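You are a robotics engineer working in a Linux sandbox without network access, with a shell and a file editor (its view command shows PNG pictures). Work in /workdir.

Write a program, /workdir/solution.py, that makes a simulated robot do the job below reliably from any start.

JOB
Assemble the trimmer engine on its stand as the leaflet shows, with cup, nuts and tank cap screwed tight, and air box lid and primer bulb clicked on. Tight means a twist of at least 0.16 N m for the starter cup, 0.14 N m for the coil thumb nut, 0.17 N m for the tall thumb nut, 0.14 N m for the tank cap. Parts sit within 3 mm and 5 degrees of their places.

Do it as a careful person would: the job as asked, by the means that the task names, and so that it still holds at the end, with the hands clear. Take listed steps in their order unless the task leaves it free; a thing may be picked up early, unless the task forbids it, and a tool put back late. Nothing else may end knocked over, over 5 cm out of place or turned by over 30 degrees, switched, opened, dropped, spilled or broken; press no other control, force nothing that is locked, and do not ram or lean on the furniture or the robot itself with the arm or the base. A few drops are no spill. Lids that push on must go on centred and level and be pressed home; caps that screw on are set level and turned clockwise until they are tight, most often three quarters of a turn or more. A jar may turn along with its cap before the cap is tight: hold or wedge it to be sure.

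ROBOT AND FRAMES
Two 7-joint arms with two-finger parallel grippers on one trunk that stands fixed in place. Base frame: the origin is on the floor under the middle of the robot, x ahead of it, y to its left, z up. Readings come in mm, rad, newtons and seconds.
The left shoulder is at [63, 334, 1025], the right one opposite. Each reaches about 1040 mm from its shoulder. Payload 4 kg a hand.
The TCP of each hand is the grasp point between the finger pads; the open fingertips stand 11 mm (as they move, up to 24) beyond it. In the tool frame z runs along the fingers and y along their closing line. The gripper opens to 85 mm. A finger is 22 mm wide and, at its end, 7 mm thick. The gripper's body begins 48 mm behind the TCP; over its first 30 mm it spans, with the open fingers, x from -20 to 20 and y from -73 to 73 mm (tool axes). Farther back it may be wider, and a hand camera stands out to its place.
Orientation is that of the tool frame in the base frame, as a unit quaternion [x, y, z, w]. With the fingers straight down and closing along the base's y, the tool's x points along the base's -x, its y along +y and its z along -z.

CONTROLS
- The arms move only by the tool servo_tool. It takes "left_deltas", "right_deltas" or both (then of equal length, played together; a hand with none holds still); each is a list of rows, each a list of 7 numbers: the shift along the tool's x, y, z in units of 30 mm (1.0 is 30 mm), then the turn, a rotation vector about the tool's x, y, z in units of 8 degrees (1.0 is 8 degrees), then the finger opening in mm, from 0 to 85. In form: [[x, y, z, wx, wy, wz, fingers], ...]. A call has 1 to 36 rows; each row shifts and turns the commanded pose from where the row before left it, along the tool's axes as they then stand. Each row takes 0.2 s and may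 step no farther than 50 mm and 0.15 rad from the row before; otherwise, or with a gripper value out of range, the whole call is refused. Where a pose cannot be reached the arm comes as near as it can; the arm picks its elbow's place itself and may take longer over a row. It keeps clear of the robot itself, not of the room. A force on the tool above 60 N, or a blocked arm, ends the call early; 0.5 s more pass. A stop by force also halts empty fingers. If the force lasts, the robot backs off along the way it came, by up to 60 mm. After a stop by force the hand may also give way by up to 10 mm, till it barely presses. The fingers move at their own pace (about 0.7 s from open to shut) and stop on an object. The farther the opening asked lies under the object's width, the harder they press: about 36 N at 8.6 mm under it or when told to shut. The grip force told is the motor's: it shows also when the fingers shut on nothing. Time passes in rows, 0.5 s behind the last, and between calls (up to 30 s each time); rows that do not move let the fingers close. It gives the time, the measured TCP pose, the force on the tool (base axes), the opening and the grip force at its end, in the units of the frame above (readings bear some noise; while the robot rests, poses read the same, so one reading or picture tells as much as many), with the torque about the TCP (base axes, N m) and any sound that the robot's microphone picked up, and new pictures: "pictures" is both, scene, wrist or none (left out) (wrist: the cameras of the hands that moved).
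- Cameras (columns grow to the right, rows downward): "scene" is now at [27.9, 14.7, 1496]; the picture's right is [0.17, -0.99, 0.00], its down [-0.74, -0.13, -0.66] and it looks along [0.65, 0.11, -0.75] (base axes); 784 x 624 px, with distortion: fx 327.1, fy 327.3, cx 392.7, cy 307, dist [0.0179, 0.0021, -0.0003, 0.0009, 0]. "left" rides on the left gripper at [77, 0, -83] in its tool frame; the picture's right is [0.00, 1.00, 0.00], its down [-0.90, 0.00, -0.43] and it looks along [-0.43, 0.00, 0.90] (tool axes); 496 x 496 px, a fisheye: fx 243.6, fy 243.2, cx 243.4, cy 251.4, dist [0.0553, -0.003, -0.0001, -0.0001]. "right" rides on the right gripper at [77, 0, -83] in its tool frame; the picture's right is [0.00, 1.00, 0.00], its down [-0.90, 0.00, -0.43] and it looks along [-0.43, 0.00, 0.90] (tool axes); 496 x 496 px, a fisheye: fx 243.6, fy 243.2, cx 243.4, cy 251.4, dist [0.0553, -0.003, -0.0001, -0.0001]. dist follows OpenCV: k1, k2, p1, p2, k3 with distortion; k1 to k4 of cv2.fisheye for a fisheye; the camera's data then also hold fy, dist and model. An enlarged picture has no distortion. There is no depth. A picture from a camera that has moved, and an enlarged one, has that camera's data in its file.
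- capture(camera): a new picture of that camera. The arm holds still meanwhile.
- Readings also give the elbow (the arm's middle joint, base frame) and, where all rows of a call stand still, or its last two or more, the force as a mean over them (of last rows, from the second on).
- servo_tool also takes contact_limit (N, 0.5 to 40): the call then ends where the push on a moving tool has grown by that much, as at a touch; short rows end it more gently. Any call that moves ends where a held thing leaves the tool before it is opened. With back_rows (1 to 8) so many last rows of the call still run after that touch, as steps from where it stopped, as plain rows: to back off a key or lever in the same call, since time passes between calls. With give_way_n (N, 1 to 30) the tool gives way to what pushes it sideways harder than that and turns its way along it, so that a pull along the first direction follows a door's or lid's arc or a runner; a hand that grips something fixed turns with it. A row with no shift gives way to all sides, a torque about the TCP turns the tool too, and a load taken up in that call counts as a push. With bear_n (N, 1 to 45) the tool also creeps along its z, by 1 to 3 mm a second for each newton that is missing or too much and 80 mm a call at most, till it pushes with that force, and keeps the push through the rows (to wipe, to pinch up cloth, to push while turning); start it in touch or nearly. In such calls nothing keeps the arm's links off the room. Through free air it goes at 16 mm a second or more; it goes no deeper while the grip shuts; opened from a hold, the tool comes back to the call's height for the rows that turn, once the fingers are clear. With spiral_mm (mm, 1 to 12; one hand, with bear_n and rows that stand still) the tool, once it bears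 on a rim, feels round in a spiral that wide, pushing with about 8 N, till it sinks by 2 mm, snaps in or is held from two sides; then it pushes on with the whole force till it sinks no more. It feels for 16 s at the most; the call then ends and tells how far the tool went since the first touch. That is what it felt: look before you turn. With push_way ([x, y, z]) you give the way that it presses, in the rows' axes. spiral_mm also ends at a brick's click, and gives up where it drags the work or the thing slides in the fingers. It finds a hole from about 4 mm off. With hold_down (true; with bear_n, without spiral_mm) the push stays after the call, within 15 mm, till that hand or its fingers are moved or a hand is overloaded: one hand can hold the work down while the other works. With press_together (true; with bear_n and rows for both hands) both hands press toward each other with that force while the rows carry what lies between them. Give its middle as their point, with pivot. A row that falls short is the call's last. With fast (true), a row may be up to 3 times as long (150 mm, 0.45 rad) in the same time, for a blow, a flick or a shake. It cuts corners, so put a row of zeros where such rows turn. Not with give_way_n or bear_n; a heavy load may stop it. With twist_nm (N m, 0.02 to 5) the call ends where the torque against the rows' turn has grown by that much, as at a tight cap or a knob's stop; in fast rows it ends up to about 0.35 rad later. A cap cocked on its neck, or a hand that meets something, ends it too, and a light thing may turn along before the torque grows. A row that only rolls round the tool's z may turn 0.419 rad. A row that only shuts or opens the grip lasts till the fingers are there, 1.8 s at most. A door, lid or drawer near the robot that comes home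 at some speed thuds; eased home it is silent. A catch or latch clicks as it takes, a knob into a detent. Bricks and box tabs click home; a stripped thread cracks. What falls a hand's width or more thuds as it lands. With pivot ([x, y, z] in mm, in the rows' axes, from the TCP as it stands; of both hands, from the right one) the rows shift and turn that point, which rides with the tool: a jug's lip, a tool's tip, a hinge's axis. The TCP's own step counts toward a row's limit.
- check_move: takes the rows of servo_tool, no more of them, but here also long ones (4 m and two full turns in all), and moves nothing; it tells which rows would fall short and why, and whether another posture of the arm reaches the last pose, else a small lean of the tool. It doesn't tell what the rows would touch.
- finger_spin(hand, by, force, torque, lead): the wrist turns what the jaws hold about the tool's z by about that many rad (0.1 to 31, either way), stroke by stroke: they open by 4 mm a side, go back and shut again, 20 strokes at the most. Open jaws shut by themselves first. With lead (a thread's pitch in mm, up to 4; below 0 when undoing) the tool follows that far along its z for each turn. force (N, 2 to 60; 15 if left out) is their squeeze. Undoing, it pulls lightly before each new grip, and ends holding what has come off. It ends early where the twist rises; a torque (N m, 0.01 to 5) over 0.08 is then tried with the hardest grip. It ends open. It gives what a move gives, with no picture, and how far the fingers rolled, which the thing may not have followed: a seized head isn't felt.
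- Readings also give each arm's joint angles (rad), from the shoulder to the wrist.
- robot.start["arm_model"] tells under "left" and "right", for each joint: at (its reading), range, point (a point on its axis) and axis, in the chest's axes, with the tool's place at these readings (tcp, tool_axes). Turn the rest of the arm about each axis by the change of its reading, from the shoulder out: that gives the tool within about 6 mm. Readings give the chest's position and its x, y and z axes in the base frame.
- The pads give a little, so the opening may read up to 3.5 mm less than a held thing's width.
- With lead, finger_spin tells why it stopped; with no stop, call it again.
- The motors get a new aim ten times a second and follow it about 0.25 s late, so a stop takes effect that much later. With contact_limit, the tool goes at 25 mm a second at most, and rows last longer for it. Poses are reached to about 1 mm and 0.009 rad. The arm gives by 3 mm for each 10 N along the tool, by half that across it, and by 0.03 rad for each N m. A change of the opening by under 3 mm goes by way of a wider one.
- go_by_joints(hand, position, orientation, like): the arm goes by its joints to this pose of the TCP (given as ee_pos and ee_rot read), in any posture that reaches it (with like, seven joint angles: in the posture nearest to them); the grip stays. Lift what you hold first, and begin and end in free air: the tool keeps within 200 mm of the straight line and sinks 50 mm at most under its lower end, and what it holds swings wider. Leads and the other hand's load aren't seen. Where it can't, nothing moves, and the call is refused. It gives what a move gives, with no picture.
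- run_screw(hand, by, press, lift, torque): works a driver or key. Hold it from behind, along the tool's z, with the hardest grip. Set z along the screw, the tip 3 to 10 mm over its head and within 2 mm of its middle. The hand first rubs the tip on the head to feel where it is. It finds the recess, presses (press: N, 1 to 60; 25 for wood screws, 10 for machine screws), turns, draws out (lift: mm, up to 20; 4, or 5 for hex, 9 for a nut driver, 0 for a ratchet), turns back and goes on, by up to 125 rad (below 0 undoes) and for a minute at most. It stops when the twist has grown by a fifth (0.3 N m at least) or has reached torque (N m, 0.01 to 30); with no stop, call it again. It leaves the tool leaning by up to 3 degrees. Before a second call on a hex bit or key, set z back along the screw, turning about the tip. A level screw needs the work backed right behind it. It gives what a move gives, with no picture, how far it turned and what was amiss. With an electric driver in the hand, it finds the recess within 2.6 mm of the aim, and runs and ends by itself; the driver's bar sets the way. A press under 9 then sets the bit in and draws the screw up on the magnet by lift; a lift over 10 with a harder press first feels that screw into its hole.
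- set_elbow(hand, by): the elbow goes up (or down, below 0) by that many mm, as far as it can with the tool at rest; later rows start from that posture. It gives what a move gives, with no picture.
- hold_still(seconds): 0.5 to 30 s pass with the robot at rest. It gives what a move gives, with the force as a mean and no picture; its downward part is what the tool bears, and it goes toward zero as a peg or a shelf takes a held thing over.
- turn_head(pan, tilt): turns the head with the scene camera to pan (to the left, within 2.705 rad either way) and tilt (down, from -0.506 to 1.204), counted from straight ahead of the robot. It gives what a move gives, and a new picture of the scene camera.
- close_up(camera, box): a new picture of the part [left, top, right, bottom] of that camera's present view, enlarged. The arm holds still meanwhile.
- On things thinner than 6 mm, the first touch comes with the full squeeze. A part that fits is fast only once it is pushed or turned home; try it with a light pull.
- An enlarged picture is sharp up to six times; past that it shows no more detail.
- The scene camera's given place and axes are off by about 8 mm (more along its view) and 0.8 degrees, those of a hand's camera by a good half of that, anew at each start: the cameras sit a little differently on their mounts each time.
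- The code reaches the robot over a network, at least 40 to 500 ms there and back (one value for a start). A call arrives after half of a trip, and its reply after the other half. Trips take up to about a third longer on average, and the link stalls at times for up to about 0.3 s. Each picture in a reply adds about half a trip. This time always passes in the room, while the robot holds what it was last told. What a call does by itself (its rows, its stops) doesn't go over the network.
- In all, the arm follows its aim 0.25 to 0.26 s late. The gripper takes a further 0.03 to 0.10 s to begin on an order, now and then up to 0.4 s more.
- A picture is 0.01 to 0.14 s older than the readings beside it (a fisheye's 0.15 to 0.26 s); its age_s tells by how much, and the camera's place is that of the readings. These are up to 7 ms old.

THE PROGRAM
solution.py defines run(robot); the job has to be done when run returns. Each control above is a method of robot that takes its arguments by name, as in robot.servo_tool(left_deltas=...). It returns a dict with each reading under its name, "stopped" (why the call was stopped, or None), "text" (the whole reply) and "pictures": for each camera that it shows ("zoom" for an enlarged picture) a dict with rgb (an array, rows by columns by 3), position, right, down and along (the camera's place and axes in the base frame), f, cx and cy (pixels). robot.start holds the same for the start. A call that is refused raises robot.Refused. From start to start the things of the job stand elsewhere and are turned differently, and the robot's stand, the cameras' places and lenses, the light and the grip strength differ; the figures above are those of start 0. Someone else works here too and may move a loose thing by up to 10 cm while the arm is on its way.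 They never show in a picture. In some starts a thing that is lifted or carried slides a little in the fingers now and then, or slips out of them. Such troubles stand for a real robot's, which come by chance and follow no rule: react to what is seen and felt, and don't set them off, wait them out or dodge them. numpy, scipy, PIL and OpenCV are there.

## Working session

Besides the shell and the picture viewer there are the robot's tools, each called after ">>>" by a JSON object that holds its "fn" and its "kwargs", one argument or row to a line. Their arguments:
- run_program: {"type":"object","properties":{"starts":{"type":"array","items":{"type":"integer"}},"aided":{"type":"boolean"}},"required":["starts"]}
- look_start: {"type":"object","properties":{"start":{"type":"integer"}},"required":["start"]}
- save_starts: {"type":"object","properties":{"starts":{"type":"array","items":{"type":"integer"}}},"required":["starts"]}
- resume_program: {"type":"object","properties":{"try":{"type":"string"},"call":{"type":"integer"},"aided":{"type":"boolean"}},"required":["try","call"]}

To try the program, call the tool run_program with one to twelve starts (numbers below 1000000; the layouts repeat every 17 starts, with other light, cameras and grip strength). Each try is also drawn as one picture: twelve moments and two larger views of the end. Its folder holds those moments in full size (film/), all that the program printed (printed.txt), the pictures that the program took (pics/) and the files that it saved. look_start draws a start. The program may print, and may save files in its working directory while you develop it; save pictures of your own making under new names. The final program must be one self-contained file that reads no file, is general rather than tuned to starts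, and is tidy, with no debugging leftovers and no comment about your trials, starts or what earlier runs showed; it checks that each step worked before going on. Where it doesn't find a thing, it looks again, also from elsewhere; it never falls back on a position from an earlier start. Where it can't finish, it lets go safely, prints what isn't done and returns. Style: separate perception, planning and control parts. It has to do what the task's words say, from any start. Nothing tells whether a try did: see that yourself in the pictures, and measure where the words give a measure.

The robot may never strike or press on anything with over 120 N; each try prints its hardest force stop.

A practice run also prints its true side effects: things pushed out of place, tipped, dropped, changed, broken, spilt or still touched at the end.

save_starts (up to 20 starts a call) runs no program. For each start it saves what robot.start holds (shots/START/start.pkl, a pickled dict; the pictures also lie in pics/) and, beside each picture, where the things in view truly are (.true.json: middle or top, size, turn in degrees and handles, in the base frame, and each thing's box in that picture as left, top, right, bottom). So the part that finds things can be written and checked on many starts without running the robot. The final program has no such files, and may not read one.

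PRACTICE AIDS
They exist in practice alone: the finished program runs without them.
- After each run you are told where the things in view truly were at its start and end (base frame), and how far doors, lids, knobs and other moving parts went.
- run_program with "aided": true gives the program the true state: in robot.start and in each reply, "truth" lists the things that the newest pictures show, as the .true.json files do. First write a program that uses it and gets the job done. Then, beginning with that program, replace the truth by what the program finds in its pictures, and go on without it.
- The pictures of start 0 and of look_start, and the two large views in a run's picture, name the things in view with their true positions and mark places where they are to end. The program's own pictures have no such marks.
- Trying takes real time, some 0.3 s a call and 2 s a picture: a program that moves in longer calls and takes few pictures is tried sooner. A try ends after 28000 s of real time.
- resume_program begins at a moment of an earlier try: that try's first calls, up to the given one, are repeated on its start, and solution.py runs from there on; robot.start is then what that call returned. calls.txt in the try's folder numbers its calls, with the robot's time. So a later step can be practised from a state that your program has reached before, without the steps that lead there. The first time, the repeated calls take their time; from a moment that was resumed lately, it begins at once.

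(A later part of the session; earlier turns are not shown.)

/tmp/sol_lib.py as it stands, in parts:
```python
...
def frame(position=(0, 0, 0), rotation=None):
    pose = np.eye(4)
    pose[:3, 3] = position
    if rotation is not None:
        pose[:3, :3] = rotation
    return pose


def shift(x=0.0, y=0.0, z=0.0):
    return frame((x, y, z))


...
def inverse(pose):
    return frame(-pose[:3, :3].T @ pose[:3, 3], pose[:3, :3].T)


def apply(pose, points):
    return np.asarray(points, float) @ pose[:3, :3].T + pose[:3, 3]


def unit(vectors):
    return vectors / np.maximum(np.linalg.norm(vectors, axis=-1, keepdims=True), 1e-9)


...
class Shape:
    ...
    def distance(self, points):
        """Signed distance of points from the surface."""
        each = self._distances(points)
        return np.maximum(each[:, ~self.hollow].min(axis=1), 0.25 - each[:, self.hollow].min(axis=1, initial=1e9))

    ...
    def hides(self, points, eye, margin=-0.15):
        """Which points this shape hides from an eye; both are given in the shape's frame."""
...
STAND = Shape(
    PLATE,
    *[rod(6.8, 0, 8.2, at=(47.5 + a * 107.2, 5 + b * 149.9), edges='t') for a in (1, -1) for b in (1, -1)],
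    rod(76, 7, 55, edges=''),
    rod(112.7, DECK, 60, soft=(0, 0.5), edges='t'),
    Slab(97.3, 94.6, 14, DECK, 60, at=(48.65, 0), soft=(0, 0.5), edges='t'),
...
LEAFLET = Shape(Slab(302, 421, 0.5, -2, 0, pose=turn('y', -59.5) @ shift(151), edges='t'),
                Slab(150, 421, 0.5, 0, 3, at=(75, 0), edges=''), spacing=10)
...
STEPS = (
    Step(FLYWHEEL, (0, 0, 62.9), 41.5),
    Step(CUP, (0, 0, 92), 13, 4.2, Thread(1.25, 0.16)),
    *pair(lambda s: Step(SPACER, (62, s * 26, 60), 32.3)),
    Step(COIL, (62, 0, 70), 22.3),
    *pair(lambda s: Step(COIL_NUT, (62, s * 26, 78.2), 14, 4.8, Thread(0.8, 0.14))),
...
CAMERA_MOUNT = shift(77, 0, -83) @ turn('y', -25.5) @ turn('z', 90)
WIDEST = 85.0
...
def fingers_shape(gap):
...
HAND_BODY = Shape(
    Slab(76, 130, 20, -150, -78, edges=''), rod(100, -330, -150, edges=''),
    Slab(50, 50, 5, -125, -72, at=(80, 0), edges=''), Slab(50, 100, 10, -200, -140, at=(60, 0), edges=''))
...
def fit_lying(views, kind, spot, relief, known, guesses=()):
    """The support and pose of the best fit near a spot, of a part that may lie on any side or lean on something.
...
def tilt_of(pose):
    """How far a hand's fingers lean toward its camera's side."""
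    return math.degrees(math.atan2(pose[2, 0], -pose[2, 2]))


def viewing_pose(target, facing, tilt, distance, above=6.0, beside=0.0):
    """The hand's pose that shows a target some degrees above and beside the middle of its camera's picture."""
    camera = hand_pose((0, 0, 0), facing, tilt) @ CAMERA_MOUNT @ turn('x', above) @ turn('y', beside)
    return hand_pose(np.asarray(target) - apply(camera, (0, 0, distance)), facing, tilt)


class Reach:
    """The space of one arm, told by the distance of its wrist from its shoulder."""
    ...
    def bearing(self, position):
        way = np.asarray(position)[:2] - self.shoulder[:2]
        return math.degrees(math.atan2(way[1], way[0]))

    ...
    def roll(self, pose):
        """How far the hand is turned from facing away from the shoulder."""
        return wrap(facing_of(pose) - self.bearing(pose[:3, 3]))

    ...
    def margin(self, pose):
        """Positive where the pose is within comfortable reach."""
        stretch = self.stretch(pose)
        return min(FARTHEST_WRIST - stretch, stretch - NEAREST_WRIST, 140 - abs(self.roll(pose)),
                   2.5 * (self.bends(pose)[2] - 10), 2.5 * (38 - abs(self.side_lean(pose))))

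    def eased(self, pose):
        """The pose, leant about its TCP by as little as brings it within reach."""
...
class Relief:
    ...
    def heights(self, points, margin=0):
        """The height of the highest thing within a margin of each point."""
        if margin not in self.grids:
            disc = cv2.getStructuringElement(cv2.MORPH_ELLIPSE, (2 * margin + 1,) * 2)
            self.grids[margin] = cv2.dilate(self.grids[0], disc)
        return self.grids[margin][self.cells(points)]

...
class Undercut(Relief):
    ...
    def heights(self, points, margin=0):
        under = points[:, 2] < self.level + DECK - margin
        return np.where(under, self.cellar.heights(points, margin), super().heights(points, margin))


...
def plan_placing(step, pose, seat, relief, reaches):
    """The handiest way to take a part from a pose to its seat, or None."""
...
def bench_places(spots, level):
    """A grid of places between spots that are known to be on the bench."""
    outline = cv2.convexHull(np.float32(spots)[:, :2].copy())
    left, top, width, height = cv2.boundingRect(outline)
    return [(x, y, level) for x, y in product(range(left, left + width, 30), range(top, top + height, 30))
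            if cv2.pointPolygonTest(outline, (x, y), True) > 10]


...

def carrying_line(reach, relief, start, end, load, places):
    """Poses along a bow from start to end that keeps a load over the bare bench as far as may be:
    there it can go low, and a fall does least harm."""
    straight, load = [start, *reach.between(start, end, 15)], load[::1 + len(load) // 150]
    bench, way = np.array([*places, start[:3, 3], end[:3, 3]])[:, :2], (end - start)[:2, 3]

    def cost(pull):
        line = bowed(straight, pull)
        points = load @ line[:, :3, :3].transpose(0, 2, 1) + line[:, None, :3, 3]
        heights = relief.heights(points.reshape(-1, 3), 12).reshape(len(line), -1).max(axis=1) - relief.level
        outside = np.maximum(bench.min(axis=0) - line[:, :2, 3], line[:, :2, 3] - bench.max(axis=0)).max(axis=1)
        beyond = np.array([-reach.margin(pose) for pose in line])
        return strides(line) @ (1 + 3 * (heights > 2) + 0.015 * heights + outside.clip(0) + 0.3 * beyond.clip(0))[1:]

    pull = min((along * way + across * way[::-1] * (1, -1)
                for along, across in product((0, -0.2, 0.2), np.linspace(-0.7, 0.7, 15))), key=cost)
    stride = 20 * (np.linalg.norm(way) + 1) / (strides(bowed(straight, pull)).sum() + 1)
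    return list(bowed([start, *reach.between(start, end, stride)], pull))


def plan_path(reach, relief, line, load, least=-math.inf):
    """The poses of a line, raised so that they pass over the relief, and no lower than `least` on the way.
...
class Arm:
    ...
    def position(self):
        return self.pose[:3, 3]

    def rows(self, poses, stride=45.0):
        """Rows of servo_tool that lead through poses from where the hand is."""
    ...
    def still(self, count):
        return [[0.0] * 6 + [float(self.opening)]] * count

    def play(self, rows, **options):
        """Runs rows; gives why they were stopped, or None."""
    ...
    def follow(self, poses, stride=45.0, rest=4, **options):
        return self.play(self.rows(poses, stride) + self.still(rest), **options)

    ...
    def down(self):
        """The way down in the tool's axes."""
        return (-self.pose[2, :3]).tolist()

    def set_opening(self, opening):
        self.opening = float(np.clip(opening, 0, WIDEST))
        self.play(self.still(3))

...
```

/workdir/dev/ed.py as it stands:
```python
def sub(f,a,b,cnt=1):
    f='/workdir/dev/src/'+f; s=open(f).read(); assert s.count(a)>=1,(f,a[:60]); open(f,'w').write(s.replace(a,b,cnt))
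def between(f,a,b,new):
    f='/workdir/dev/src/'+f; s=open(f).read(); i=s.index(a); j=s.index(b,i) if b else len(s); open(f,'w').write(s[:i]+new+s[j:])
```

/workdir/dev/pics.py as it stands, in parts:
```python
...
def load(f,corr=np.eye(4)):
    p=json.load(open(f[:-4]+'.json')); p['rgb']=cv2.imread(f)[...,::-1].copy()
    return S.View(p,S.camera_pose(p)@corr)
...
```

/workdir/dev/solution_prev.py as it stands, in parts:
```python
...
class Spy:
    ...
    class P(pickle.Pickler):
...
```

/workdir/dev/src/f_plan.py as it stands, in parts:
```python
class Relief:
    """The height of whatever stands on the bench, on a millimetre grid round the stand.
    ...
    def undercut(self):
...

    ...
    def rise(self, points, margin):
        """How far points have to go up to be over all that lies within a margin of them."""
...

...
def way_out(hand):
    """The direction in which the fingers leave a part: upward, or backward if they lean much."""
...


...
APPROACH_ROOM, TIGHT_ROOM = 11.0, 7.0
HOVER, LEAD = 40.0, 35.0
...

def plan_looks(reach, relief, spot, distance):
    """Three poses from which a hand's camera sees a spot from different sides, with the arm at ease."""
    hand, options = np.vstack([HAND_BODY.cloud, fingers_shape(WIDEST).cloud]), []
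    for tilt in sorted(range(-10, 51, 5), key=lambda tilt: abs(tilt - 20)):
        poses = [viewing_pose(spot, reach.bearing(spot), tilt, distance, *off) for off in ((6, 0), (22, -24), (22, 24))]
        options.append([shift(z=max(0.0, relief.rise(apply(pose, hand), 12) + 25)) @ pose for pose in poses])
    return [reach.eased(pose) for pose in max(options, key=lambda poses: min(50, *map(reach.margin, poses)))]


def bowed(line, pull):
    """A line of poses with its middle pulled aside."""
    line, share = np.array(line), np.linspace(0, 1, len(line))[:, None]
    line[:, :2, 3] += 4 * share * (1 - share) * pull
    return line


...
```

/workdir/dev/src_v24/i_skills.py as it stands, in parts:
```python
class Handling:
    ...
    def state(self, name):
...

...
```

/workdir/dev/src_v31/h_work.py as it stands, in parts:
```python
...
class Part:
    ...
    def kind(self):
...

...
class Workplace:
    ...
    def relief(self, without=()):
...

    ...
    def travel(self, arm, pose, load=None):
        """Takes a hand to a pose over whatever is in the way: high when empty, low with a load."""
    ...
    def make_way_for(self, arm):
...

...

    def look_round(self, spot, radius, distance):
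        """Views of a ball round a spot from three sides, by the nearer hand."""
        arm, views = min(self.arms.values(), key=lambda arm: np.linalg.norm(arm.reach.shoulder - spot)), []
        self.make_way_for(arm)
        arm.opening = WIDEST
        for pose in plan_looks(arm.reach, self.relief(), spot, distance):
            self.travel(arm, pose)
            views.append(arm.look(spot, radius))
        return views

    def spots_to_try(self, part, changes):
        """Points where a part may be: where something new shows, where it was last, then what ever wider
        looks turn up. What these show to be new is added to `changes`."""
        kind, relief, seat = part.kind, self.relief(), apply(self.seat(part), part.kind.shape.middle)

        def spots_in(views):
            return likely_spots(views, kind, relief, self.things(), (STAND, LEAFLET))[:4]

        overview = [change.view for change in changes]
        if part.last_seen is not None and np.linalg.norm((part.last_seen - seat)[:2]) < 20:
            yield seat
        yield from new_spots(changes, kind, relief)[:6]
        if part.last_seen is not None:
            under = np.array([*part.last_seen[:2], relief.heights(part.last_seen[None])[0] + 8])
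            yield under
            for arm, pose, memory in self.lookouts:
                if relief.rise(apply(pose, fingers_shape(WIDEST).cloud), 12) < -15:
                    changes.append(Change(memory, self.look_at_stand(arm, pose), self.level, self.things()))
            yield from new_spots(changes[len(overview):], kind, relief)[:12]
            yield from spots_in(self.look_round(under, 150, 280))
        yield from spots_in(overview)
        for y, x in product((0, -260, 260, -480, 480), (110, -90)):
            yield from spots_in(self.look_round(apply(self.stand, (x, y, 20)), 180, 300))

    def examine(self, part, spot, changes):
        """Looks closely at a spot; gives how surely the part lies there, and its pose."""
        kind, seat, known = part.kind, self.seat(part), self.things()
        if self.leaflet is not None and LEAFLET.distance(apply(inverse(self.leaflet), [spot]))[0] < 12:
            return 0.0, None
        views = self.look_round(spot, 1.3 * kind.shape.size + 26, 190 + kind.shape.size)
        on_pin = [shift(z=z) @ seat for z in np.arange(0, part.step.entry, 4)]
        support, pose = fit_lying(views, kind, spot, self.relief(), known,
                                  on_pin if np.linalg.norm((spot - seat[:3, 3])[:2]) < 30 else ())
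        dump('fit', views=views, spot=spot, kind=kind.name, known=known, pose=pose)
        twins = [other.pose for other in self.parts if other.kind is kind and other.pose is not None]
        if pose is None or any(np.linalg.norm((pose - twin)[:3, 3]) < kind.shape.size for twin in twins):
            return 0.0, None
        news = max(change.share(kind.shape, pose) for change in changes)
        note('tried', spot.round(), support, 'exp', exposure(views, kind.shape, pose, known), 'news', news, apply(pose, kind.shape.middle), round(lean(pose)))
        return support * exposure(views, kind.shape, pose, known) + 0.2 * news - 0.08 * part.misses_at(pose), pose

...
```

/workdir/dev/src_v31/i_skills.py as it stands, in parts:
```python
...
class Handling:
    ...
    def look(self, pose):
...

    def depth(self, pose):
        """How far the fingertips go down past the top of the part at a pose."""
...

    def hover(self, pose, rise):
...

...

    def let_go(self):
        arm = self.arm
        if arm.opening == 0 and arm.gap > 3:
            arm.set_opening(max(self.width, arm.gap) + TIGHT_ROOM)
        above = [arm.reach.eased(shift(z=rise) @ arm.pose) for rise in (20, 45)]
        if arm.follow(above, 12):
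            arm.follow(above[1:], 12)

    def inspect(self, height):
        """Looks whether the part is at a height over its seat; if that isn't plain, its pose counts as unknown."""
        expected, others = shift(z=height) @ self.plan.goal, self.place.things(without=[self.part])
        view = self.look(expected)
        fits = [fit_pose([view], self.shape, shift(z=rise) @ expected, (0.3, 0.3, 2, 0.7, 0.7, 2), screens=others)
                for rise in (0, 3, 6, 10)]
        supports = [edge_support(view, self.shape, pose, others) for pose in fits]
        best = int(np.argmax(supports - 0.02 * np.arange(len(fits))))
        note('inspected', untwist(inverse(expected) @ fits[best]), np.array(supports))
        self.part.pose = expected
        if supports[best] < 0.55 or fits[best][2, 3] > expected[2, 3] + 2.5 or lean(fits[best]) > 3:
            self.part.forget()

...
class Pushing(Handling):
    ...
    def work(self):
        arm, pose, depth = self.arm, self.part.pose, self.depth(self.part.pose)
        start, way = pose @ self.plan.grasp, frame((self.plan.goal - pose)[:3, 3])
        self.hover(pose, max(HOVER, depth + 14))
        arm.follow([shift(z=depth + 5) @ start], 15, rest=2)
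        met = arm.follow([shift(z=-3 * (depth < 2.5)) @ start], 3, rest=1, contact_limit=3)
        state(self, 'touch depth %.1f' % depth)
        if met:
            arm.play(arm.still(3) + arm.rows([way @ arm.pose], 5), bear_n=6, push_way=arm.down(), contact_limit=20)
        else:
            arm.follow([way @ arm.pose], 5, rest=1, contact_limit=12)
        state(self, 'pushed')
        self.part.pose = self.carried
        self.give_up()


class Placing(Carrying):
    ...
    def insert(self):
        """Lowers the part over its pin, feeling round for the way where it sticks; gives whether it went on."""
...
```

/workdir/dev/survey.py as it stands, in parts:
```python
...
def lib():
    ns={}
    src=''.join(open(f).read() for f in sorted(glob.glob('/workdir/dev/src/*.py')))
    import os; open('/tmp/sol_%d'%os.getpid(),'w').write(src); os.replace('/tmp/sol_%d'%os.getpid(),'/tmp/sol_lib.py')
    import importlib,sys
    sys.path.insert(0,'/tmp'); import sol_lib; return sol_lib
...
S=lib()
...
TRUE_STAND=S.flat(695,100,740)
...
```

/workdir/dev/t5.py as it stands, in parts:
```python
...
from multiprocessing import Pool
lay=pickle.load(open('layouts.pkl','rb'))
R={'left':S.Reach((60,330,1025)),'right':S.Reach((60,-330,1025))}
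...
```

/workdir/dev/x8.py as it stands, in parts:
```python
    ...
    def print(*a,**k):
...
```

```bash
cd /workdir/dev && cat > /tmp/e8.py <<'E'
import sys; sys.path.insert(0,'/workdir/dev')
from ed import *
between('i_skills.py',"    def let_go(self):","    def inspect(self","""    def let_go(self):
        arm, way = self.arm, way_out(self.arm.pose)
        if arm.opening == 0 and self.width:
            arm.set_opening(max(self.width, arm.gap) + TIGHT_ROOM)
        clear = [arm.reach.eased(frame(length * way) @ arm.pose) for length in (20, min(45 / way[2], 70))]
        if arm.follow(clear, 12):
            arm.follow(clear[1:], 12)

""")
between('i_skills.py',"""        arm, pose, depth = self.arm, self.part.pose, self.depth(self.part.pose)""","""        state(self, 'pushed')""","""        arm, pose, depth = self.arm, self.part.pose, self.depth(self.part.pose)
        start, way = pose @ self.plan.grasp, frame((self.plan.goal - pose)[:3, 3])
        back, on_top = way_out(start), depth < 2.5
        self.hover(frame(LEAD * back) @ pose, max(20, depth + 14 - LEAD * back[2]))
        met = arm.follow([frame(length * back) @ start for length in (LEAD, -3 * on_top)], 4, rest=1, contact_limit=3)
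        state(self, 'touch depth %.1f' % depth)
        if not met:
            arm.follow([way @ arm.pose], 5, rest=1, contact_limit=12)
        elif abs(arm.position[2] - start[2, 3] - depth) < 4:
            arm.play(arm.still(3) + arm.rows([way @ arm.pose], 5), bear_n=6, push_way=arm.down(), contact_limit=20)
""")
between('f_plan.py',"def plan_looks(","def bowed(",'''def plan_looks(reaches, relief, spot, distance):
    """An arm's side and three poses from which its camera sees a spot from different sides, with the arm at ease."""
    hand, options = np.vstack([HAND_BODY.cloud, fingers_shape(WIDEST).cloud]), []
    for (side, reach), aside, tilt in product(reaches.items(), (0, 30, -30, 60, -60), range(-10, 56, 5)):
        poses = [viewing_pose(spot, reach.bearing(spot) + aside, tilt, distance, *off) for off in ((6, 0), (22, -24), (22, 24))]
        poses = [shift(z=max(0.0, relief.rise(apply(pose, hand), 12) + 25)) @ pose for pose in poses]
        sights = [spot + np.outer(range(8, 130, 3), unit((pose @ CAMERA_MOUNT)[:3, 3] - spot)) for pose in poses]
        ease, clear = min(50, *map(reach.margin, poses)), sum(relief.undercut.rise(sight, 2) < 0 for sight in sights)
        cost = abs(tilt - 20) / 10 + abs(aside) / 2 + abs(spot[1] - reach.shoulder[1]) / 15
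        options.append((ease + 40 * min(clear, 2) * (ease > 5) - cost, side, poses))
    _, side, poses = max(options, key=first)
    return side, [reaches[side].eased(pose) for pose in poses]


''')
between('h_work.py',"    def look_round(self","    def spots_to_try",'''    def look_round(self, spot, radius, distance):
        """Views of a ball round a spot from three sides."""
        side, poses = plan_looks(self.reaches, self.relief(), spot, distance)
        arm, views = self.arms[side], []
        self.make_way_for(arm)
        arm.opening = WIDEST
        for pose in poses:
            self.travel(arm, pose)
            views.append(arm.look(spot, radius))
        return views

    def on_leaflet(self, point, size):
        """Whether something of a size, seen at a point, can only be one of the leaflet's pictures."""
        if self.leaflet is None:
            return False
        x, y, z = apply(inverse(self.leaflet), point)
        return abs(y) < 225 and (x > 3 or x > -30 and z > 2 * size)

''')
sub('h_work.py',"kind, relief, seat = part.kind, self.relief(), apply(","kind, relief, seat = part.kind, self.relief().undercut, apply(")
sub('h_work.py',"""        if self.leaflet is not None and LEAFLET.distance(apply(inverse(self.leaflet), [spot]))[0] < 12:
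""","""        if self.on_leaflet(spot, kind.shape.size):
""")
sub('h_work.py',"fit_lying(views, kind, spot, self.relief(), known,","fit_lying(views, kind, spot, self.relief().undercut, known,")
sub('h_work.py',"""        twins = [other.pose for other in self.parts if other.kind is kind and other.pose is not None]
        if pose is None or any(np.linalg.norm((pose - twin)[:3, 3]) < kind.shape.size for twin in twins):
            return 0.0, None
""","""        if pose is None or self.on_leaflet(apply(pose, kind.shape.middle), kind.shape.size):
            return 0.0, None
        twins = [other.pose for other in self.parts if other.kind is kind and other.pose is not None]
        if any(np.linalg.norm((pose - twin)[:3, 3]) < kind.shape.size for twin in twins):
            return 0.0, None
""")
E
python3 /tmp/e8.py; cat > t6.py <<'E'
from survey import *
import time
R={'left':S.Reach((60,330,1025)),'right':S.Reach((60,-330,1025))}
rel=S.Relief([(S.STAND,TRUE_STAND)],TRUE_STAND)
for spot in [(600,400,745),(550,20,745),(560,-10,745),(800,-200,745),(880,450,745),(757,126,805),(757,74,805),(695,100,817),(690,55,752),(645,98,754),(690,146,752),(814,57,752),(720,140,752),(665,62,752),(761,-16,799),(641,222,769),(715,222,800),(691,-16,796),(695,36,871),(757,74,829),(500,560,745),(700,620,745),(1000,-350,745)]:
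    t=time.time(); spot=np.array(spot,float); side,P=S.plan_looks(R,rel,spot,200)
    print(spot,side,round(S.tilt_of(P[0])),round(R[side].roll(P[0])),[round(R[side].margin(p)) for p in P],[int(not S.STAND.hides(S.apply(S.inverse(TRUE_STAND),[spot]),S.apply(S.inverse(TRUE_STAND),(p@S.CAMERA_MOUNT)[:3,3]))[0]) for p in P],'%.1f'%(time.time()-t))
E
python3 t6.py
```

```text
[600. 400. 745.] left 5 0 [88, 71, 71] [1, 1, 1] 0.3
[550.  20. 745.] left 10 0 [73, 55, 55] [1, 1, 1] 0.2
[560. -10. 745.] right 10 0 [77, 59, 59] [1, 1, 1] 0.2
[ 800. -200.  745.] right 20 0 [75, 52, 52] [1, 1, 1] 0.2
[880. 450. 745.] left 25 0 [71, 51, 51] [1, 1, 1] 0.2
[757. 126. 805.] left 30 -33 [56, 18, 48] [0, 0, 0] 0.2
[757.  74. 805.] right 35 33 [50, 41, 16] [0, 0, 0] 0.2
[695. 100. 817.] left 20 0 [74, 54, 54] [0, 0, 0] 0.2
[690.  55. 752.] left 15 0 [92, 62, 63] [0, 1, 0] 0.2
[645.  98. 754.] right 15 -32 [76, 71, 71] [0, 1, 1] 0.2
[690. 146. 752.] left 15 32 [75, 71, 50] [0, 0, 0] 0.2
[814.  57. 752.] left 20 0 [62, 78, 85] [1, 1, 0] 0.2
[720. 140. 752.] left 15 0 [91, 63, 61] [0, 0, 1] 0.2
[665.  62. 752.] right 20 32 [69, 63, 45] [0, 1, 1] 0.2
[761. -16. 799.] right 20 0 [85, 75, 75] [1, 1, 1] 0.2
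[641. 222. 769.] left 10 0 [85, 67, 67] [1, 1, 1] 0.2
[715. 222. 800.] left 15 0 [91, 72, 72] [1, 1, 1] 0.2
[691. -16. 796.] right 20 0 [75, 54, 54] [1, 1, 1] 0.2
[695.  36. 871.] left 20 0 [95, 81, 81] [1, 1, 1] 0.2
[757.  74. 829.] left 20 0 [95, 77, 77] [0, 0, 0] 0.2
[500. 560. 745.] left 5 0 [75, 60, 60] [1, 1, 1] 0.2
[700. 620. 745.] left 15 0 [86, 64, 64] [1, 1, 1] 0.2
[1000. -350.  745.] right 35 0 [26, 39, 39] [1, 1, 1] 0.2
```

```bash
cd /workdir/dev && python3 - <<'E'
from ed import *
sub('f_plan.py',"range(8, 130, 3)","range(15, 130, 3)")
sub('f_plan.py',"relief.undercut.rise(sight, 2)","relief.undercut.rise(sight, 1)")
E
python3 t6.py | sed -n 6,14p; cat src/c_view.py
```

```text
[757. 126. 805.] left 20 0 [85, 64, 64] [0, 0, 0] 0.2
[757.  74. 805.] left 20 0 [94, 69, 69] [0, 0, 0] 0.2
[695. 100. 817.] left 20 0 [74, 54, 54] [0, 0, 0] 0.2
[690.  55. 752.] left 15 0 [92, 62, 63] [0, 1, 0] 0.2
[645.  98. 754.] left 15 32 [75, 71, 44] [0, 1, 1] 0.2
[690. 146. 752.] left 25 -64 [39, 39, 36] [0, 0, 0] 0.2
[814.  57. 752.] left 20 0 [62, 78, 85] [1, 1, 0] 0.2
[720. 140. 752.] left 15 0 [91, 63, 61] [0, 0, 1] 0.2
[665.  62. 752.] right 20 0 [66, 44, 44] [0, 1, 1] 0.2


# ======================================================================
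# Perception: shapes are found in pictures by their colours and fitted by their edges
# ======================================================================

class View:
    """A picture without distortion and the pose of its camera (x right, y down, z along)."""

    def __init__(self, picture, pose, screens=()):
        self.rgb, self.pose, self.screens = picture['rgb'], pose, list(screens)
        self.focal, self.centre = picture['f'], np.array([picture['cx'], picture['cy']])
        self.size = np.array(self.rgb.shape[1::-1])
        self.tone = cv2.GaussianBlur(np.sqrt(self.rgb.astype(np.float32) + 4) * 16, (0, 0), 0.9)
        self.smaller = {}

    @property
    def eye(self):
        return self.pose[:3, 3]

    @cached_property
    def logs(self):
        return np.log(cv2.GaussianBlur(self.rgb.astype(np.float32), (0, 0), 0.8) + 12)

    def project(self, points, pose=None):
        local = apply(inverse(self.pose if pose is None else pose), points)
        return self.centre + self.focal * local[..., :2] / np.maximum(local[..., 2:], 1e-3)

    def rays(self, pixels):
        pixels = np.asarray(pixels, float)
        local = np.concatenate([(pixels - self.centre) / self.focal, np.ones_like(pixels[..., :1])], axis=-1)
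        return local @ self.pose[:3, :3].T

    def on_level(self, pixels, z):
        """Where the rays of pixels meet a level plane."""
        rays = self.rays(pixels)
        return self.eye + rays * (z - self.eye[2]) / rays[..., 2:]

    def scale(self, point):
        """Pixels for each mm at a point."""
        return self.focal / apply(inverse(self.pose), point)[2]

    def shows(self, pixels, border=3):
        return np.all((pixels > border) & (pixels < self.size - 1 - border), axis=-1)

    def normals(self, points, tangents):
        along = unit(self.project(points + 0.1 * tangents) - self.project(points))
        return np.c_[-along[:, 1], along[:, 0]]

    def edges_near(self, pixels, normals, reach, least=2.2):
        """For each pixel, the offset along its normal to the likeliest edge, and that edge's strength."""
        steps = np.arange(-math.ceil(reach) - 2, math.ceil(reach) + 2.1, 0.5)
        along = np.c_[normals[:, 1], -normals[:, 0]]
        profile = 0
        for aside in (-1.5, 0, 1.5):
            spots = ((pixels + aside * along)[:, None] + steps[:, None] * normals[:, None]).astype(np.float32)
            profile += cv2.remap(self.tone, spots[..., 0], spots[..., 1], cv2.INTER_CUBIC,
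                                 borderMode=cv2.BORDER_REPLICATE) / 3
        slope = np.linalg.norm(profile[:, 2:] - profile[:, :-2], axis=-1) / math.sqrt(3)
        before, here, after, steps = slope[:, :-2], slope[:, 1:-1], slope[:, 2:], steps[2:-2]
        merit = np.where((here >= before) & (here > after) & (here > least),
                         np.sqrt(here) * np.exp(-0.5 * (steps / (0.7 * reach)) ** 2), 0)
        best = np.arange(len(pixels)), merit.argmax(axis=1)
        bend = np.minimum(before[best] - 2 * here[best] + after[best], -1e-6)
        offset = steps[best[1]] + 0.25 * np.clip((before[best] - after[best]) / bend, -1, 1)
        return offset, np.where(merit[best] > 0, here[best], 0)

    def reduced(self, factor):
        factor = min(1.0, 2 ** (round(4 * math.log2(factor)) / 4))
        if factor not in self.smaller:
            rgb = cv2.resize(self.rgb, None, fx=factor, fy=factor, interpolation=cv2.INTER_AREA)
            cx, cy = (self.centre + 0.5) * factor - 0.5
            self.smaller[factor] = View({'rgb': rgb, 'f': self.focal * factor, 'cx': cx, 'cy': cy}, None, self.screens)
        self.smaller[factor].pose = self.pose
        return self.smaller[factor]

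    @cached_property
    def edge_maps(self):
        """For eight directions, how surely an edge runs across that direction near each pixel."""
        dx, dy = (cv2.Sobel(self.tone, cv2.CV_32F, *order, scale=1 / 8) for order in ((1, 0), (0, 1)))
        slopes = [np.linalg.norm(dx * math.cos(k * math.pi / 8) + dy * math.sin(k * math.pi / 8), axis=2)
                  for k in range(8)]
        clean = [np.maximum(slopes[k] - 1.2 * slopes[k - 4] - 1.0, 0) for k in range(8)]
        return np.array([slope / (slope + 6) for slope in clean], np.float32)

    def silhouette(self, things, grow=0, floor=0.0):
        """The pixels that shapes at their poses cover, with all that lies under `floor` raised to it."""
        mask = np.zeros(self.rgb.shape[:2], np.uint8)
        for shape, pose in things:
            for hull in shape.hulls:
                corners = self.project(np.maximum(apply(pose, hull), (-np.inf, -np.inf, floor)))
                cv2.fillConvexPoly(mask, cv2.convexHull(np.clip(corners, -5000, 5000).round().astype(np.int32)), 1)
        return cv2.dilate(mask, np.ones((2 * grow + 1, 2 * grow + 1))) > 0

    def unscreened(self, points, screens):
        """Which points no other thing hides."""
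        seen = np.ones(len(points), bool)
        for shape, pose in screens:
            back = inverse(pose)
            seen[seen] = ~shape.hides(apply(back, points[seen]), apply(back, self.eye), margin=0.4)
        return seen

    def edges_of(self, shape, pose, screens=(), inside=True):
        """A shape's edge points and tangents, in its own frame, that this picture should show."""
        eye = apply(inverse(pose), self.eye)
        points, tangents, seen = shape.contour(eye)
        placed = apply(pose, points)
        if inside:
            seen &= self.shows(self.project(placed))
        seen[seen] = ~shape.hides(points[seen], eye)
        seen[seen] = self.unscreened(placed[seen], [*self.screens, *screens])
        return points[seen], tangents[seen]


def fit_edges(views, shape, model, spreads, reaches, screens=()):
    """Adjusts numbers until a shape's edges lie on those of the pictures.

    `model(numbers, view)` gives the camera's and the shape's pose; `spreads` says how far each
    number may be from zero, and `reaches` how far (mm) edges are looked for, round by round.
    """
    spreads = np.asarray(spreads, float)
    numbers, free = np.zeros(len(spreads)), np.flatnonzero(spreads)
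    given = [view.pose for view in views]
    for reach in reaches:
        rows, misses, weights, widths = [], [], [], []
        for view, camera in zip(views, given):
            view.pose, pose = model(numbers, camera)
            points, tangents = view.edges_of(shape, pose, screens)
            if len(points) < 6:
                continue
            scale = view.scale(apply(pose, points.mean(axis=0)))
            pixels = view.project(apply(pose, points))
            normals = view.normals(apply(pose, points), tangents @ pose[:3, :3].T)
            width = max(2.0, reach * scale)
            offsets, strengths = view.edges_near(pixels, normals, width)
            moved = (model(numbers + 1e-3 * np.eye(len(numbers))[k], camera) for k in free)
            rows.append(np.stack([((view.project(apply(p, points), c) - pixels) * normals).sum(axis=1) / 1e-3
                                  for c, p in moved], axis=1))
            misses.append(offsets)
            weights.append(np.sqrt(np.minimum(strengths / 10, 1)) / max(1.0, 0.35 * scale))
            widths.append(np.full(len(points), 0.3 * width))
        if not rows:
            break
        rows, misses, weights, widths = np.vstack(rows), *map(np.concatenate, (misses, weights, widths))
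        step = np.zeros(len(free))
        for _ in range(8):
            trust = weights / np.sqrt(1 + ((rows @ step - misses) / widths) ** 2)
            step = np.linalg.lstsq(np.vstack([rows * trust[:, None], np.diag(1 / spreads[free])]),
                                   np.r_[misses * trust, -numbers[free] / spreads[free]], rcond=None)[0]
        numbers[free] += step
    for view, camera in zip(views, given):
        view.pose = camera
    return numbers


def fit_pose(views, shape, guess, spreads, reaches=(2.5, 1.5, 0.8, 0.5, 0.5), about=None, screens=()):
    """Fits a shape's pose; `spreads` are its six freedoms along and about the axes of `about`."""
    about = guess if about is None else about
    rest = inverse(about) @ guess
    numbers = fit_edges(views, shape, lambda six, camera: (camera, about @ twist(six) @ rest),
                        spreads, reaches, screens)
    return about @ twist(numbers) @ rest


def edge_agreement(view, shape, pose, screens=(), slack=0.45):
    """For each visible edge point of a shape, how well the picture has it in the right place (0 to 1)."""
    points, tangents = view.edges_of(shape, pose, screens)
    if len(points) == 0:
        return np.zeros(0)
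    points, tangents = apply(pose, points), tangents @ pose[:3, :3].T
    slack = max(1.0, slack * view.scale(points.mean(axis=0)))
    offsets, strengths = view.edges_near(view.project(points), view.normals(points, tangents), 1.5 * slack)
    return (np.abs(offsets) < slack) * np.minimum(strengths / 4, 1)


def edge_support(view, shape, pose, screens=(), slack=0.45):
    """The share of a shape's visible edges that the picture has in the right place."""
    agreement = edge_agreement(view, shape, pose, screens, slack)
    return float(agreement.mean()) if len(agreement) >= 12 else 0.0


def match_edges(view, shape, guesses, radius, keep=1):
    """Slides each guessed pose level by up to `radius`; gives the poses whose edges match best."""
    middle = apply(guesses[0], shape.middle)
    small = view.reduced((0.3 + 18 / shape.size) / view.scale(middle))
    span = int(radius * small.scale(middle)) + 1
    border = span + int(2 * shape.size * small.scale(middle))
    maps = np.pad(small.edge_maps, ((0, 0), (border, border), (border, border)), constant_values=0.1)
    results = []
    for guess in guesses:
        points, tangents = small.edges_of(shape, guess, inside=False)
        points, tangents = apply(guess, points), tangents @ guess[:3, :3].T
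        normals = small.normals(points, tangents)
        bins = np.round(np.arctan2(normals[:, 1], normals[:, 0]) * 8 / math.pi).astype(int) % 8
        corners = np.round(small.project(points)).astype(int) + border - span
        usable = np.all((corners >= 0) & (corners + 2 * span < maps.shape[:0:-1]), axis=1)
        if usable.sum() < 12:
            continue
        total = sum(maps[k, v:v + 2 * span + 1, u:u + 2 * span + 1]
                    for k, (u, v) in zip(bins[usable], corners[usable])) / usable.sum()
        _, best, _, place = cv2.minMaxLoc(total)
        centre = points.mean(axis=0)
        moved = small.on_level(small.project(centre) + place - span, centre[2])
        results.append((best, frame(moved - centre) @ guess))
    return [pose for _, pose in sorted(results, key=lambda result: -result[0])[:keep]]
```

```bash
cd /workdir/dev && cat > t7.py <<'E'
from survey import *
import sys,re,inspect
from multiprocessing import Pool
lay=pickle.load(open('layouts.pkl','rb'))
R={'left':S.Reach((60,330,1025)),'right':S.Reach((60,-330,1025))}
src=inspect.getsource(S.carrying_line)
V={}
for name,new in (('old',None),('a','1.5 * (heights > 2) + 0.05 * heights'),('b','1 * (heights > 2) + 0.1 * heights')):
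    ns=dict(vars(S)); exec(src if new is None else src.replace('3 * (heights > 2) + 0.015 * heights',new),ns); V[name]=ns['carrying_line']
def job(a):
    L,i=a; kind=S.STEPS[i].kind
    lf,P=lay[L]; places=[S.apply(p,x.kind.shape.middle*(1,1,0)) for p,x in zip(P,S.STEPS)]
    P=[TRUE_STAND@S.shift(*x.seat) if j<i else p for j,(x,p) in enumerate(zip(S.STEPS,P))]
    things=[(S.STAND,TRUE_STAND),(S.LEAFLET,lf)]+[(x.kind.shape,p) for j,(x,p) in enumerate(zip(S.STEPS,P)) if j!=i]
    rel=S.Relief(things,TRUE_STAND); bp=S.bench_places([*places,*S.apply(TRUE_STAND,S.STAND.hulls[0])],740)
    pl=S.plan_placing(S.STEPS[i],P[i],TRUE_STAND@S.shift(*S.STEPS[i].seat),rel,R); reach=R[pl.side]
    a,b=S.shift(z=10)@P[i]@pl.grasp,S.shift(z=S.STEPS[i].entry+12)@pl.goal@pl.grasp; load=S.apply(S.inverse(pl.grasp),kind.shape.cloud); o=[]
    for name,f in V.items():
        line=np.array(f(reach,rel,a,b,load,bp)); path=S.plan_path(reach,rel,list(line),np.vstack([S.HAND_BODY.cloud,S.fingers_shape(round(pl.grip.width)).cloud,load]))
        pts=np.array([(p@S.inverse(pl.grasp))[:3,3] for p in path]); h=rel.heights(pts,12)-740
        core=np.array([S.STAND.distance(np.array([[*(p[:2]-(695,100)),57]]))[0]<15 for p in pts])
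        o.append((len(path),core.sum(),pts[:,2].max()-740))
    return i,np.array(o)
with Pool(2) as p:
    r=p.map(job,[(L,i) for L in range(0,17,2) for i in (0,1,2,3,5,6,16,17)])
for i in sorted({i for i,_ in r}): print(i,np.mean([o for j,o in r if j==i],axis=0).round(1).tolist())
E
time python3 t7.py
```

```text
0 [[16.8, 4.8, 138.5], [18.1, 5.7, 131.2], [18.2, 5.3, 128.8]]
1 [[14.4, 5.2, 118.8], [13.4, 5.9, 117.0], [13.4, 6.1, 117.0]]
2 [[13.6, 7.3, 128.8], [15.9, 6.1, 131.2], [16.7, 5.7, 124.0]]
3 [[13.7, 7.3, 126.4], [15.0, 7.0, 136.0], [17.0, 7.2, 129.9]]
5 [[15.0, 7.6, 117.2], [17.9, 7.0, 123.5], [21.4, 5.4, 120.0]]
6 [[13.6, 6.9, 121.9], [14.0, 6.9, 121.4], [15.1, 7.9, 114.4]]
16 [[34.2, 5.8, 142.5], [34.2, 5.8, 142.5], [34.2, 5.8, 142.5]]
17 [[20.7, 6.3, 142.5], [24.0, 3.2, 142.5], [23.0, 3.4, 142.5]]
real	0m25.857s
user	0m49.893s
sys	0m0.590s
```

```bash
cd /workdir/dev; wc -l src/*.py; cat build.py; cat x8.py; cat harness.py
```

```text
   263 src/a_geometry.py
   229 src/b_models.py
   205 src/c_view.py
   321 src/d_finding.py
    99 src/e_reach.py
   466 src/f_plan.py
   157 src/g_arm.py
   259 src/h_work.py
   420 src/i_skills.py
  2419 total
import sys,glob,re
src=''.join(open(f).read() for f in sorted(glob.glob('/workdir/dev/src/*.py')))
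if len(sys.argv)==1:
    src=''.join(l for l in src.splitlines(True) if not re.match(r'\s*(note|state|dump)\(',l))
for t in sys.argv[1:]: src+='\n\n'+open('/workdir/dev/'+t).read()
compile(src,'solution.py','exec')
open('/workdir/solution.py','w').write(src)
import os,re,resource
FULL=(18,24)
_start=int(re.findall(r'start(\d+)',os.getcwd()+' start0')[0]); _rng=np.random.default_rng(_start)
if _start not in FULL:
    _armed=[False]; _crashes=[]
    _carry=Carrying.carry
    def _dropping_carry(self,pose):
        if not (_armed[0] and isinstance(self,Placing)): return _carry(self,pose)
        _armed[0]=False; arm=self.arm; pl=self.place; load=apply(self.hold,self.shape.cloud); rel=pl.relief()
        line=carrying_line(arm.reach,rel,arm.pose,pose@inverse(self.hold),load,pl.places)
        path=plan_path(arm.reach,rel,line,np.vstack([HAND_BODY.cloud,fingers_shape(round(arm.gap)).cloud,load]))
        n=min(len(path),int(_rng.integers(6,13)) if _rng.random()<0.65 else int(len(path)*(0.3+0.7*_rng.random()))); rows=arm.rows(path[:n+3],48)
        for r in rows[-3:]: r[6]=min(85.,self.width+14)
        arm.play(rows)
        note('DROP',self.part.kind.name,'%d/%d'%(n,len(path)),(path[min(n,len(path)-1)]@self.hold)[:3,3].round())
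        arm.play(arm.still(4))
        raise Trouble('dropped')
    Carrying.carry=_dropping_carry
    def _skip(self): self.part.fast=True; self.part.pose=self.plan.goal
    Screwing.work=Pressing.work=_skip
    _find=Workplace.find_again
    def _logged_find(self,part):
        t0=_time.time(); note('FIND',part.kind.name); _find(self,part)
        note('FOUND',apply(part.pose,part.kind.shape.middle).round(),round(lean(part.pose)),'%.0fs'%(_time.time()-t0))
    Workplace.find_again=_logged_find
    NEEDS={1:[0],4:[2,3],5:[4],6:[4],9:[8],12:[10,11],13:[12],15:[14],16:[15],17:[15]}
    def _now(place): return max(a.reply['time_s'] for a in place.arms.values())
    def assemble(place):
        place.get_ready(); ok={}
        for k,part in enumerate(place.parts):
            ok[k]=False
            if _now(place)>2300: break
            if not all(ok[j] for j in NEEDS.get(k,[])): continue
            _armed[0]=True; t0=_now(place); _limit[0]=t0+600
            try: ok[k]=_complete(place,part)
            except Exception as e:
                note('GAVE UP',part.kind.name,e if isinstance(e,(Trouble,TimeoutError)) else traceback.format_exc())
                if not isinstance(e,(Trouble,TimeoutError)):
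                    _crashes.append(1)
                    if len(_crashes)>1: return
                for arm in place.arms.values():
                    arm.set_opening(arm.gap+10); arm.follow([shift(z=50)@arm.pose])
            _limit[0]=1e9
            note('RESULT',k,part.kind.name,ok[k],round(_now(place)-t0),'s','rss',resource.getrusage(0).ru_maxrss//1024); part.done=True
            print(k,'ok' if ok[k] else 'FAILED',end='; ')
            with suppress(Trouble): place.remember(place.survey())
    _limit=[1e9]; _lr=Workplace.look_round
    def _limited(self,*a):
        if _now(self)>_limit[0]: raise TimeoutError('too long')
        return _lr(self,*a)
    Workplace.look_round=_limited
    _print=print
    def print(*a,**k):
        if k or 'Not done' in str(a[0]): _print(*a,**k)


# ---- dev harness ----
import pickle, copyreg, traceback, time as _time
np.set_printoptions(suppress=True, precision=2, linewidth=200)
def fmt(a):
    if isinstance(a,(float,np.floating)): return '%.2f'%a
    if isinstance(a,np.ndarray): return '['+' '.join('%.2f'%v if abs(v)<1 else '%.1f'%v for v in a.ravel())+']'
    return str(a)
def note(*a):
    line='%d: '%Spy.count+' '.join(fmt(x) for x in a)
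    open('notes.txt','a').write(line+'\n')
class Spy:
    count=0; robot=None; pics=0; truth=None
    def __getattr__(self,name):
        if name.startswith('__'): raise AttributeError(name)
        f=getattr(Spy.robot,name)
        if not callable(f) or isinstance(f,type): return f
        def call(**k):
            r=f(**k); Spy.count+=1
            if r.get('truth'): Spy.truth=r['truth']
            brief={a:(('%d rows'%len(b)) if a.endswith('deltas') else b) for a,b in k.items() if a not in('pictures',)}
            open('calls.log','a').write('#%d %s %s\n%s\n'%(Spy.count,name,brief,r.get('text','')))
            return r
        return call
def _ids():
    g=globals(); d={id(v):k for k,v in g.items() if (isinstance(v,type) and v.__module__==Spy.__module__) or isinstance(v,(Kind,Shape))}
    d.update({id(s):'STEPS[%d]'%i for i,s in enumerate(STEPS)}); d.update({id(s.kind.shape):'STEPS[%d].kind.shape'%i for i,s in enumerate(STEPS)}); return d
def save_state(name,obj):
    ids=_ids()
    class P(pickle.Pickler):
        def persistent_id(self,o): return 'Spy()' if isinstance(o,Spy) else None
        def reducer_override(self,o):
            if id(o) in ids: return (eval,('__import__("builtins")._G.get(%r) or eval(%r,__import__("builtins")._G)'%(ids[id(o)],ids[id(o)]),))
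            return NotImplemented
    with open(f'state_{name}.pkl','wb') as f: P(f).dump((Spy.count,obj))
    note('== state',name,'call',Spy.count)
def load_state(run,name):
    import glob,builtins
    builtins._G=globals()
    d=glob.glob(f'/workdir/runs/{run}')[0]
    class U(pickle.Unpickler):
        def persistent_load(self,p): return Spy()
    Spy.count,obj=U(open(f'{d}/state_{name}.pkl','rb')).load(); return obj
_look=Arm.look
def _logged_look(self,target,radius):
    v=_look(self,target,radius)
    pickle.dump(dict(rgb=v.rgb,f=v.focal,cx=v.centre[0],cy=v.centre[1],pose=v.pose,tool=self.pose,gap=self.gap),open('v%03d.pkl'%Spy.count,'wb'))
    return v
Arm.look=_logged_look
def tail(arm):
    t=arm.reply['text'].split('head pan, tilt')[-1].split('\n',1)
    return t[1][:200].replace('the commanded pose now lies on the row','').replace('\n',' | ') if len(t)>1 else ''
def state(h,name):
    note(name,'at',untwist(inverse(h.plan.goal)@h.carried),'F',h.arm.force,'M',h.arm.moment,h.arm.gap,tail(h.arm))
_names={id(v):k for k,v in list(globals().items()) if isinstance(v,Shape)}
_names.update({id(s.kind.shape):s.kind.name for s in STEPS})
def _pack(v):
    return dict(rgb=v.rgb,f=v.focal,cx=v.centre[0],cy=v.centre[1],pose=v.pose,screens=[(round(2*(sh.slabs[0].pose[1,3]-3.5)),p) for sh,p in v.screens])
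def _truth():
    t=Spy.truth
    return t.get('things',t) if isinstance(t,dict) else t
def dump(tag,views,known,**k):
    t=_truth()
    if t and 'kind' in k:
        key=k['kind'].split()[-1]
        note('   truth',[(np.round(x['centre']).astype(int).tolist(),x.get('tilt')) for x in t if x['name'].split()[-1]==key and (key!='nut' or x['name']==k['kind'])])
    pickle.dump(dict(views=[_pack(v) for v in views],known=[(_names[id(s)],p) for s,p in known],truth=t,**k),open('%s%04d.pkl'%(tag,Spy.count),'wb'))
_likely=likely_spots
def likely_spots(views,kind,relief,known,fixtures):
    t0=_time.time(); r=_likely(views,kind,relief,known,fixtures)
    note('spots',np.round(r),'%.0fs'%(_time.time()-t0)); dump('wide',views,known,kind=kind.name); return r
_complete=complete
def complete(place,part):
    try:
        if _complete(place,part): return True
        note('GAVE UP',part.kind.name)
    except Exception:
        note('CRASH',traceback.format_exc())
        for arm in place.arms.values():
            arm.set_opening(arm.gap+10); arm.follow([shift(z=50)@arm.pose])
    part.done=True
    return True
def resume(robot,run,name):
    Spy.robot=robot
    place=load_state(run,name)
    for arm in place.arms.values(): arm.read(robot.start)
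    return place
_run=run
def run(robot):
    Spy.robot=robot
    _run(Spy())
```

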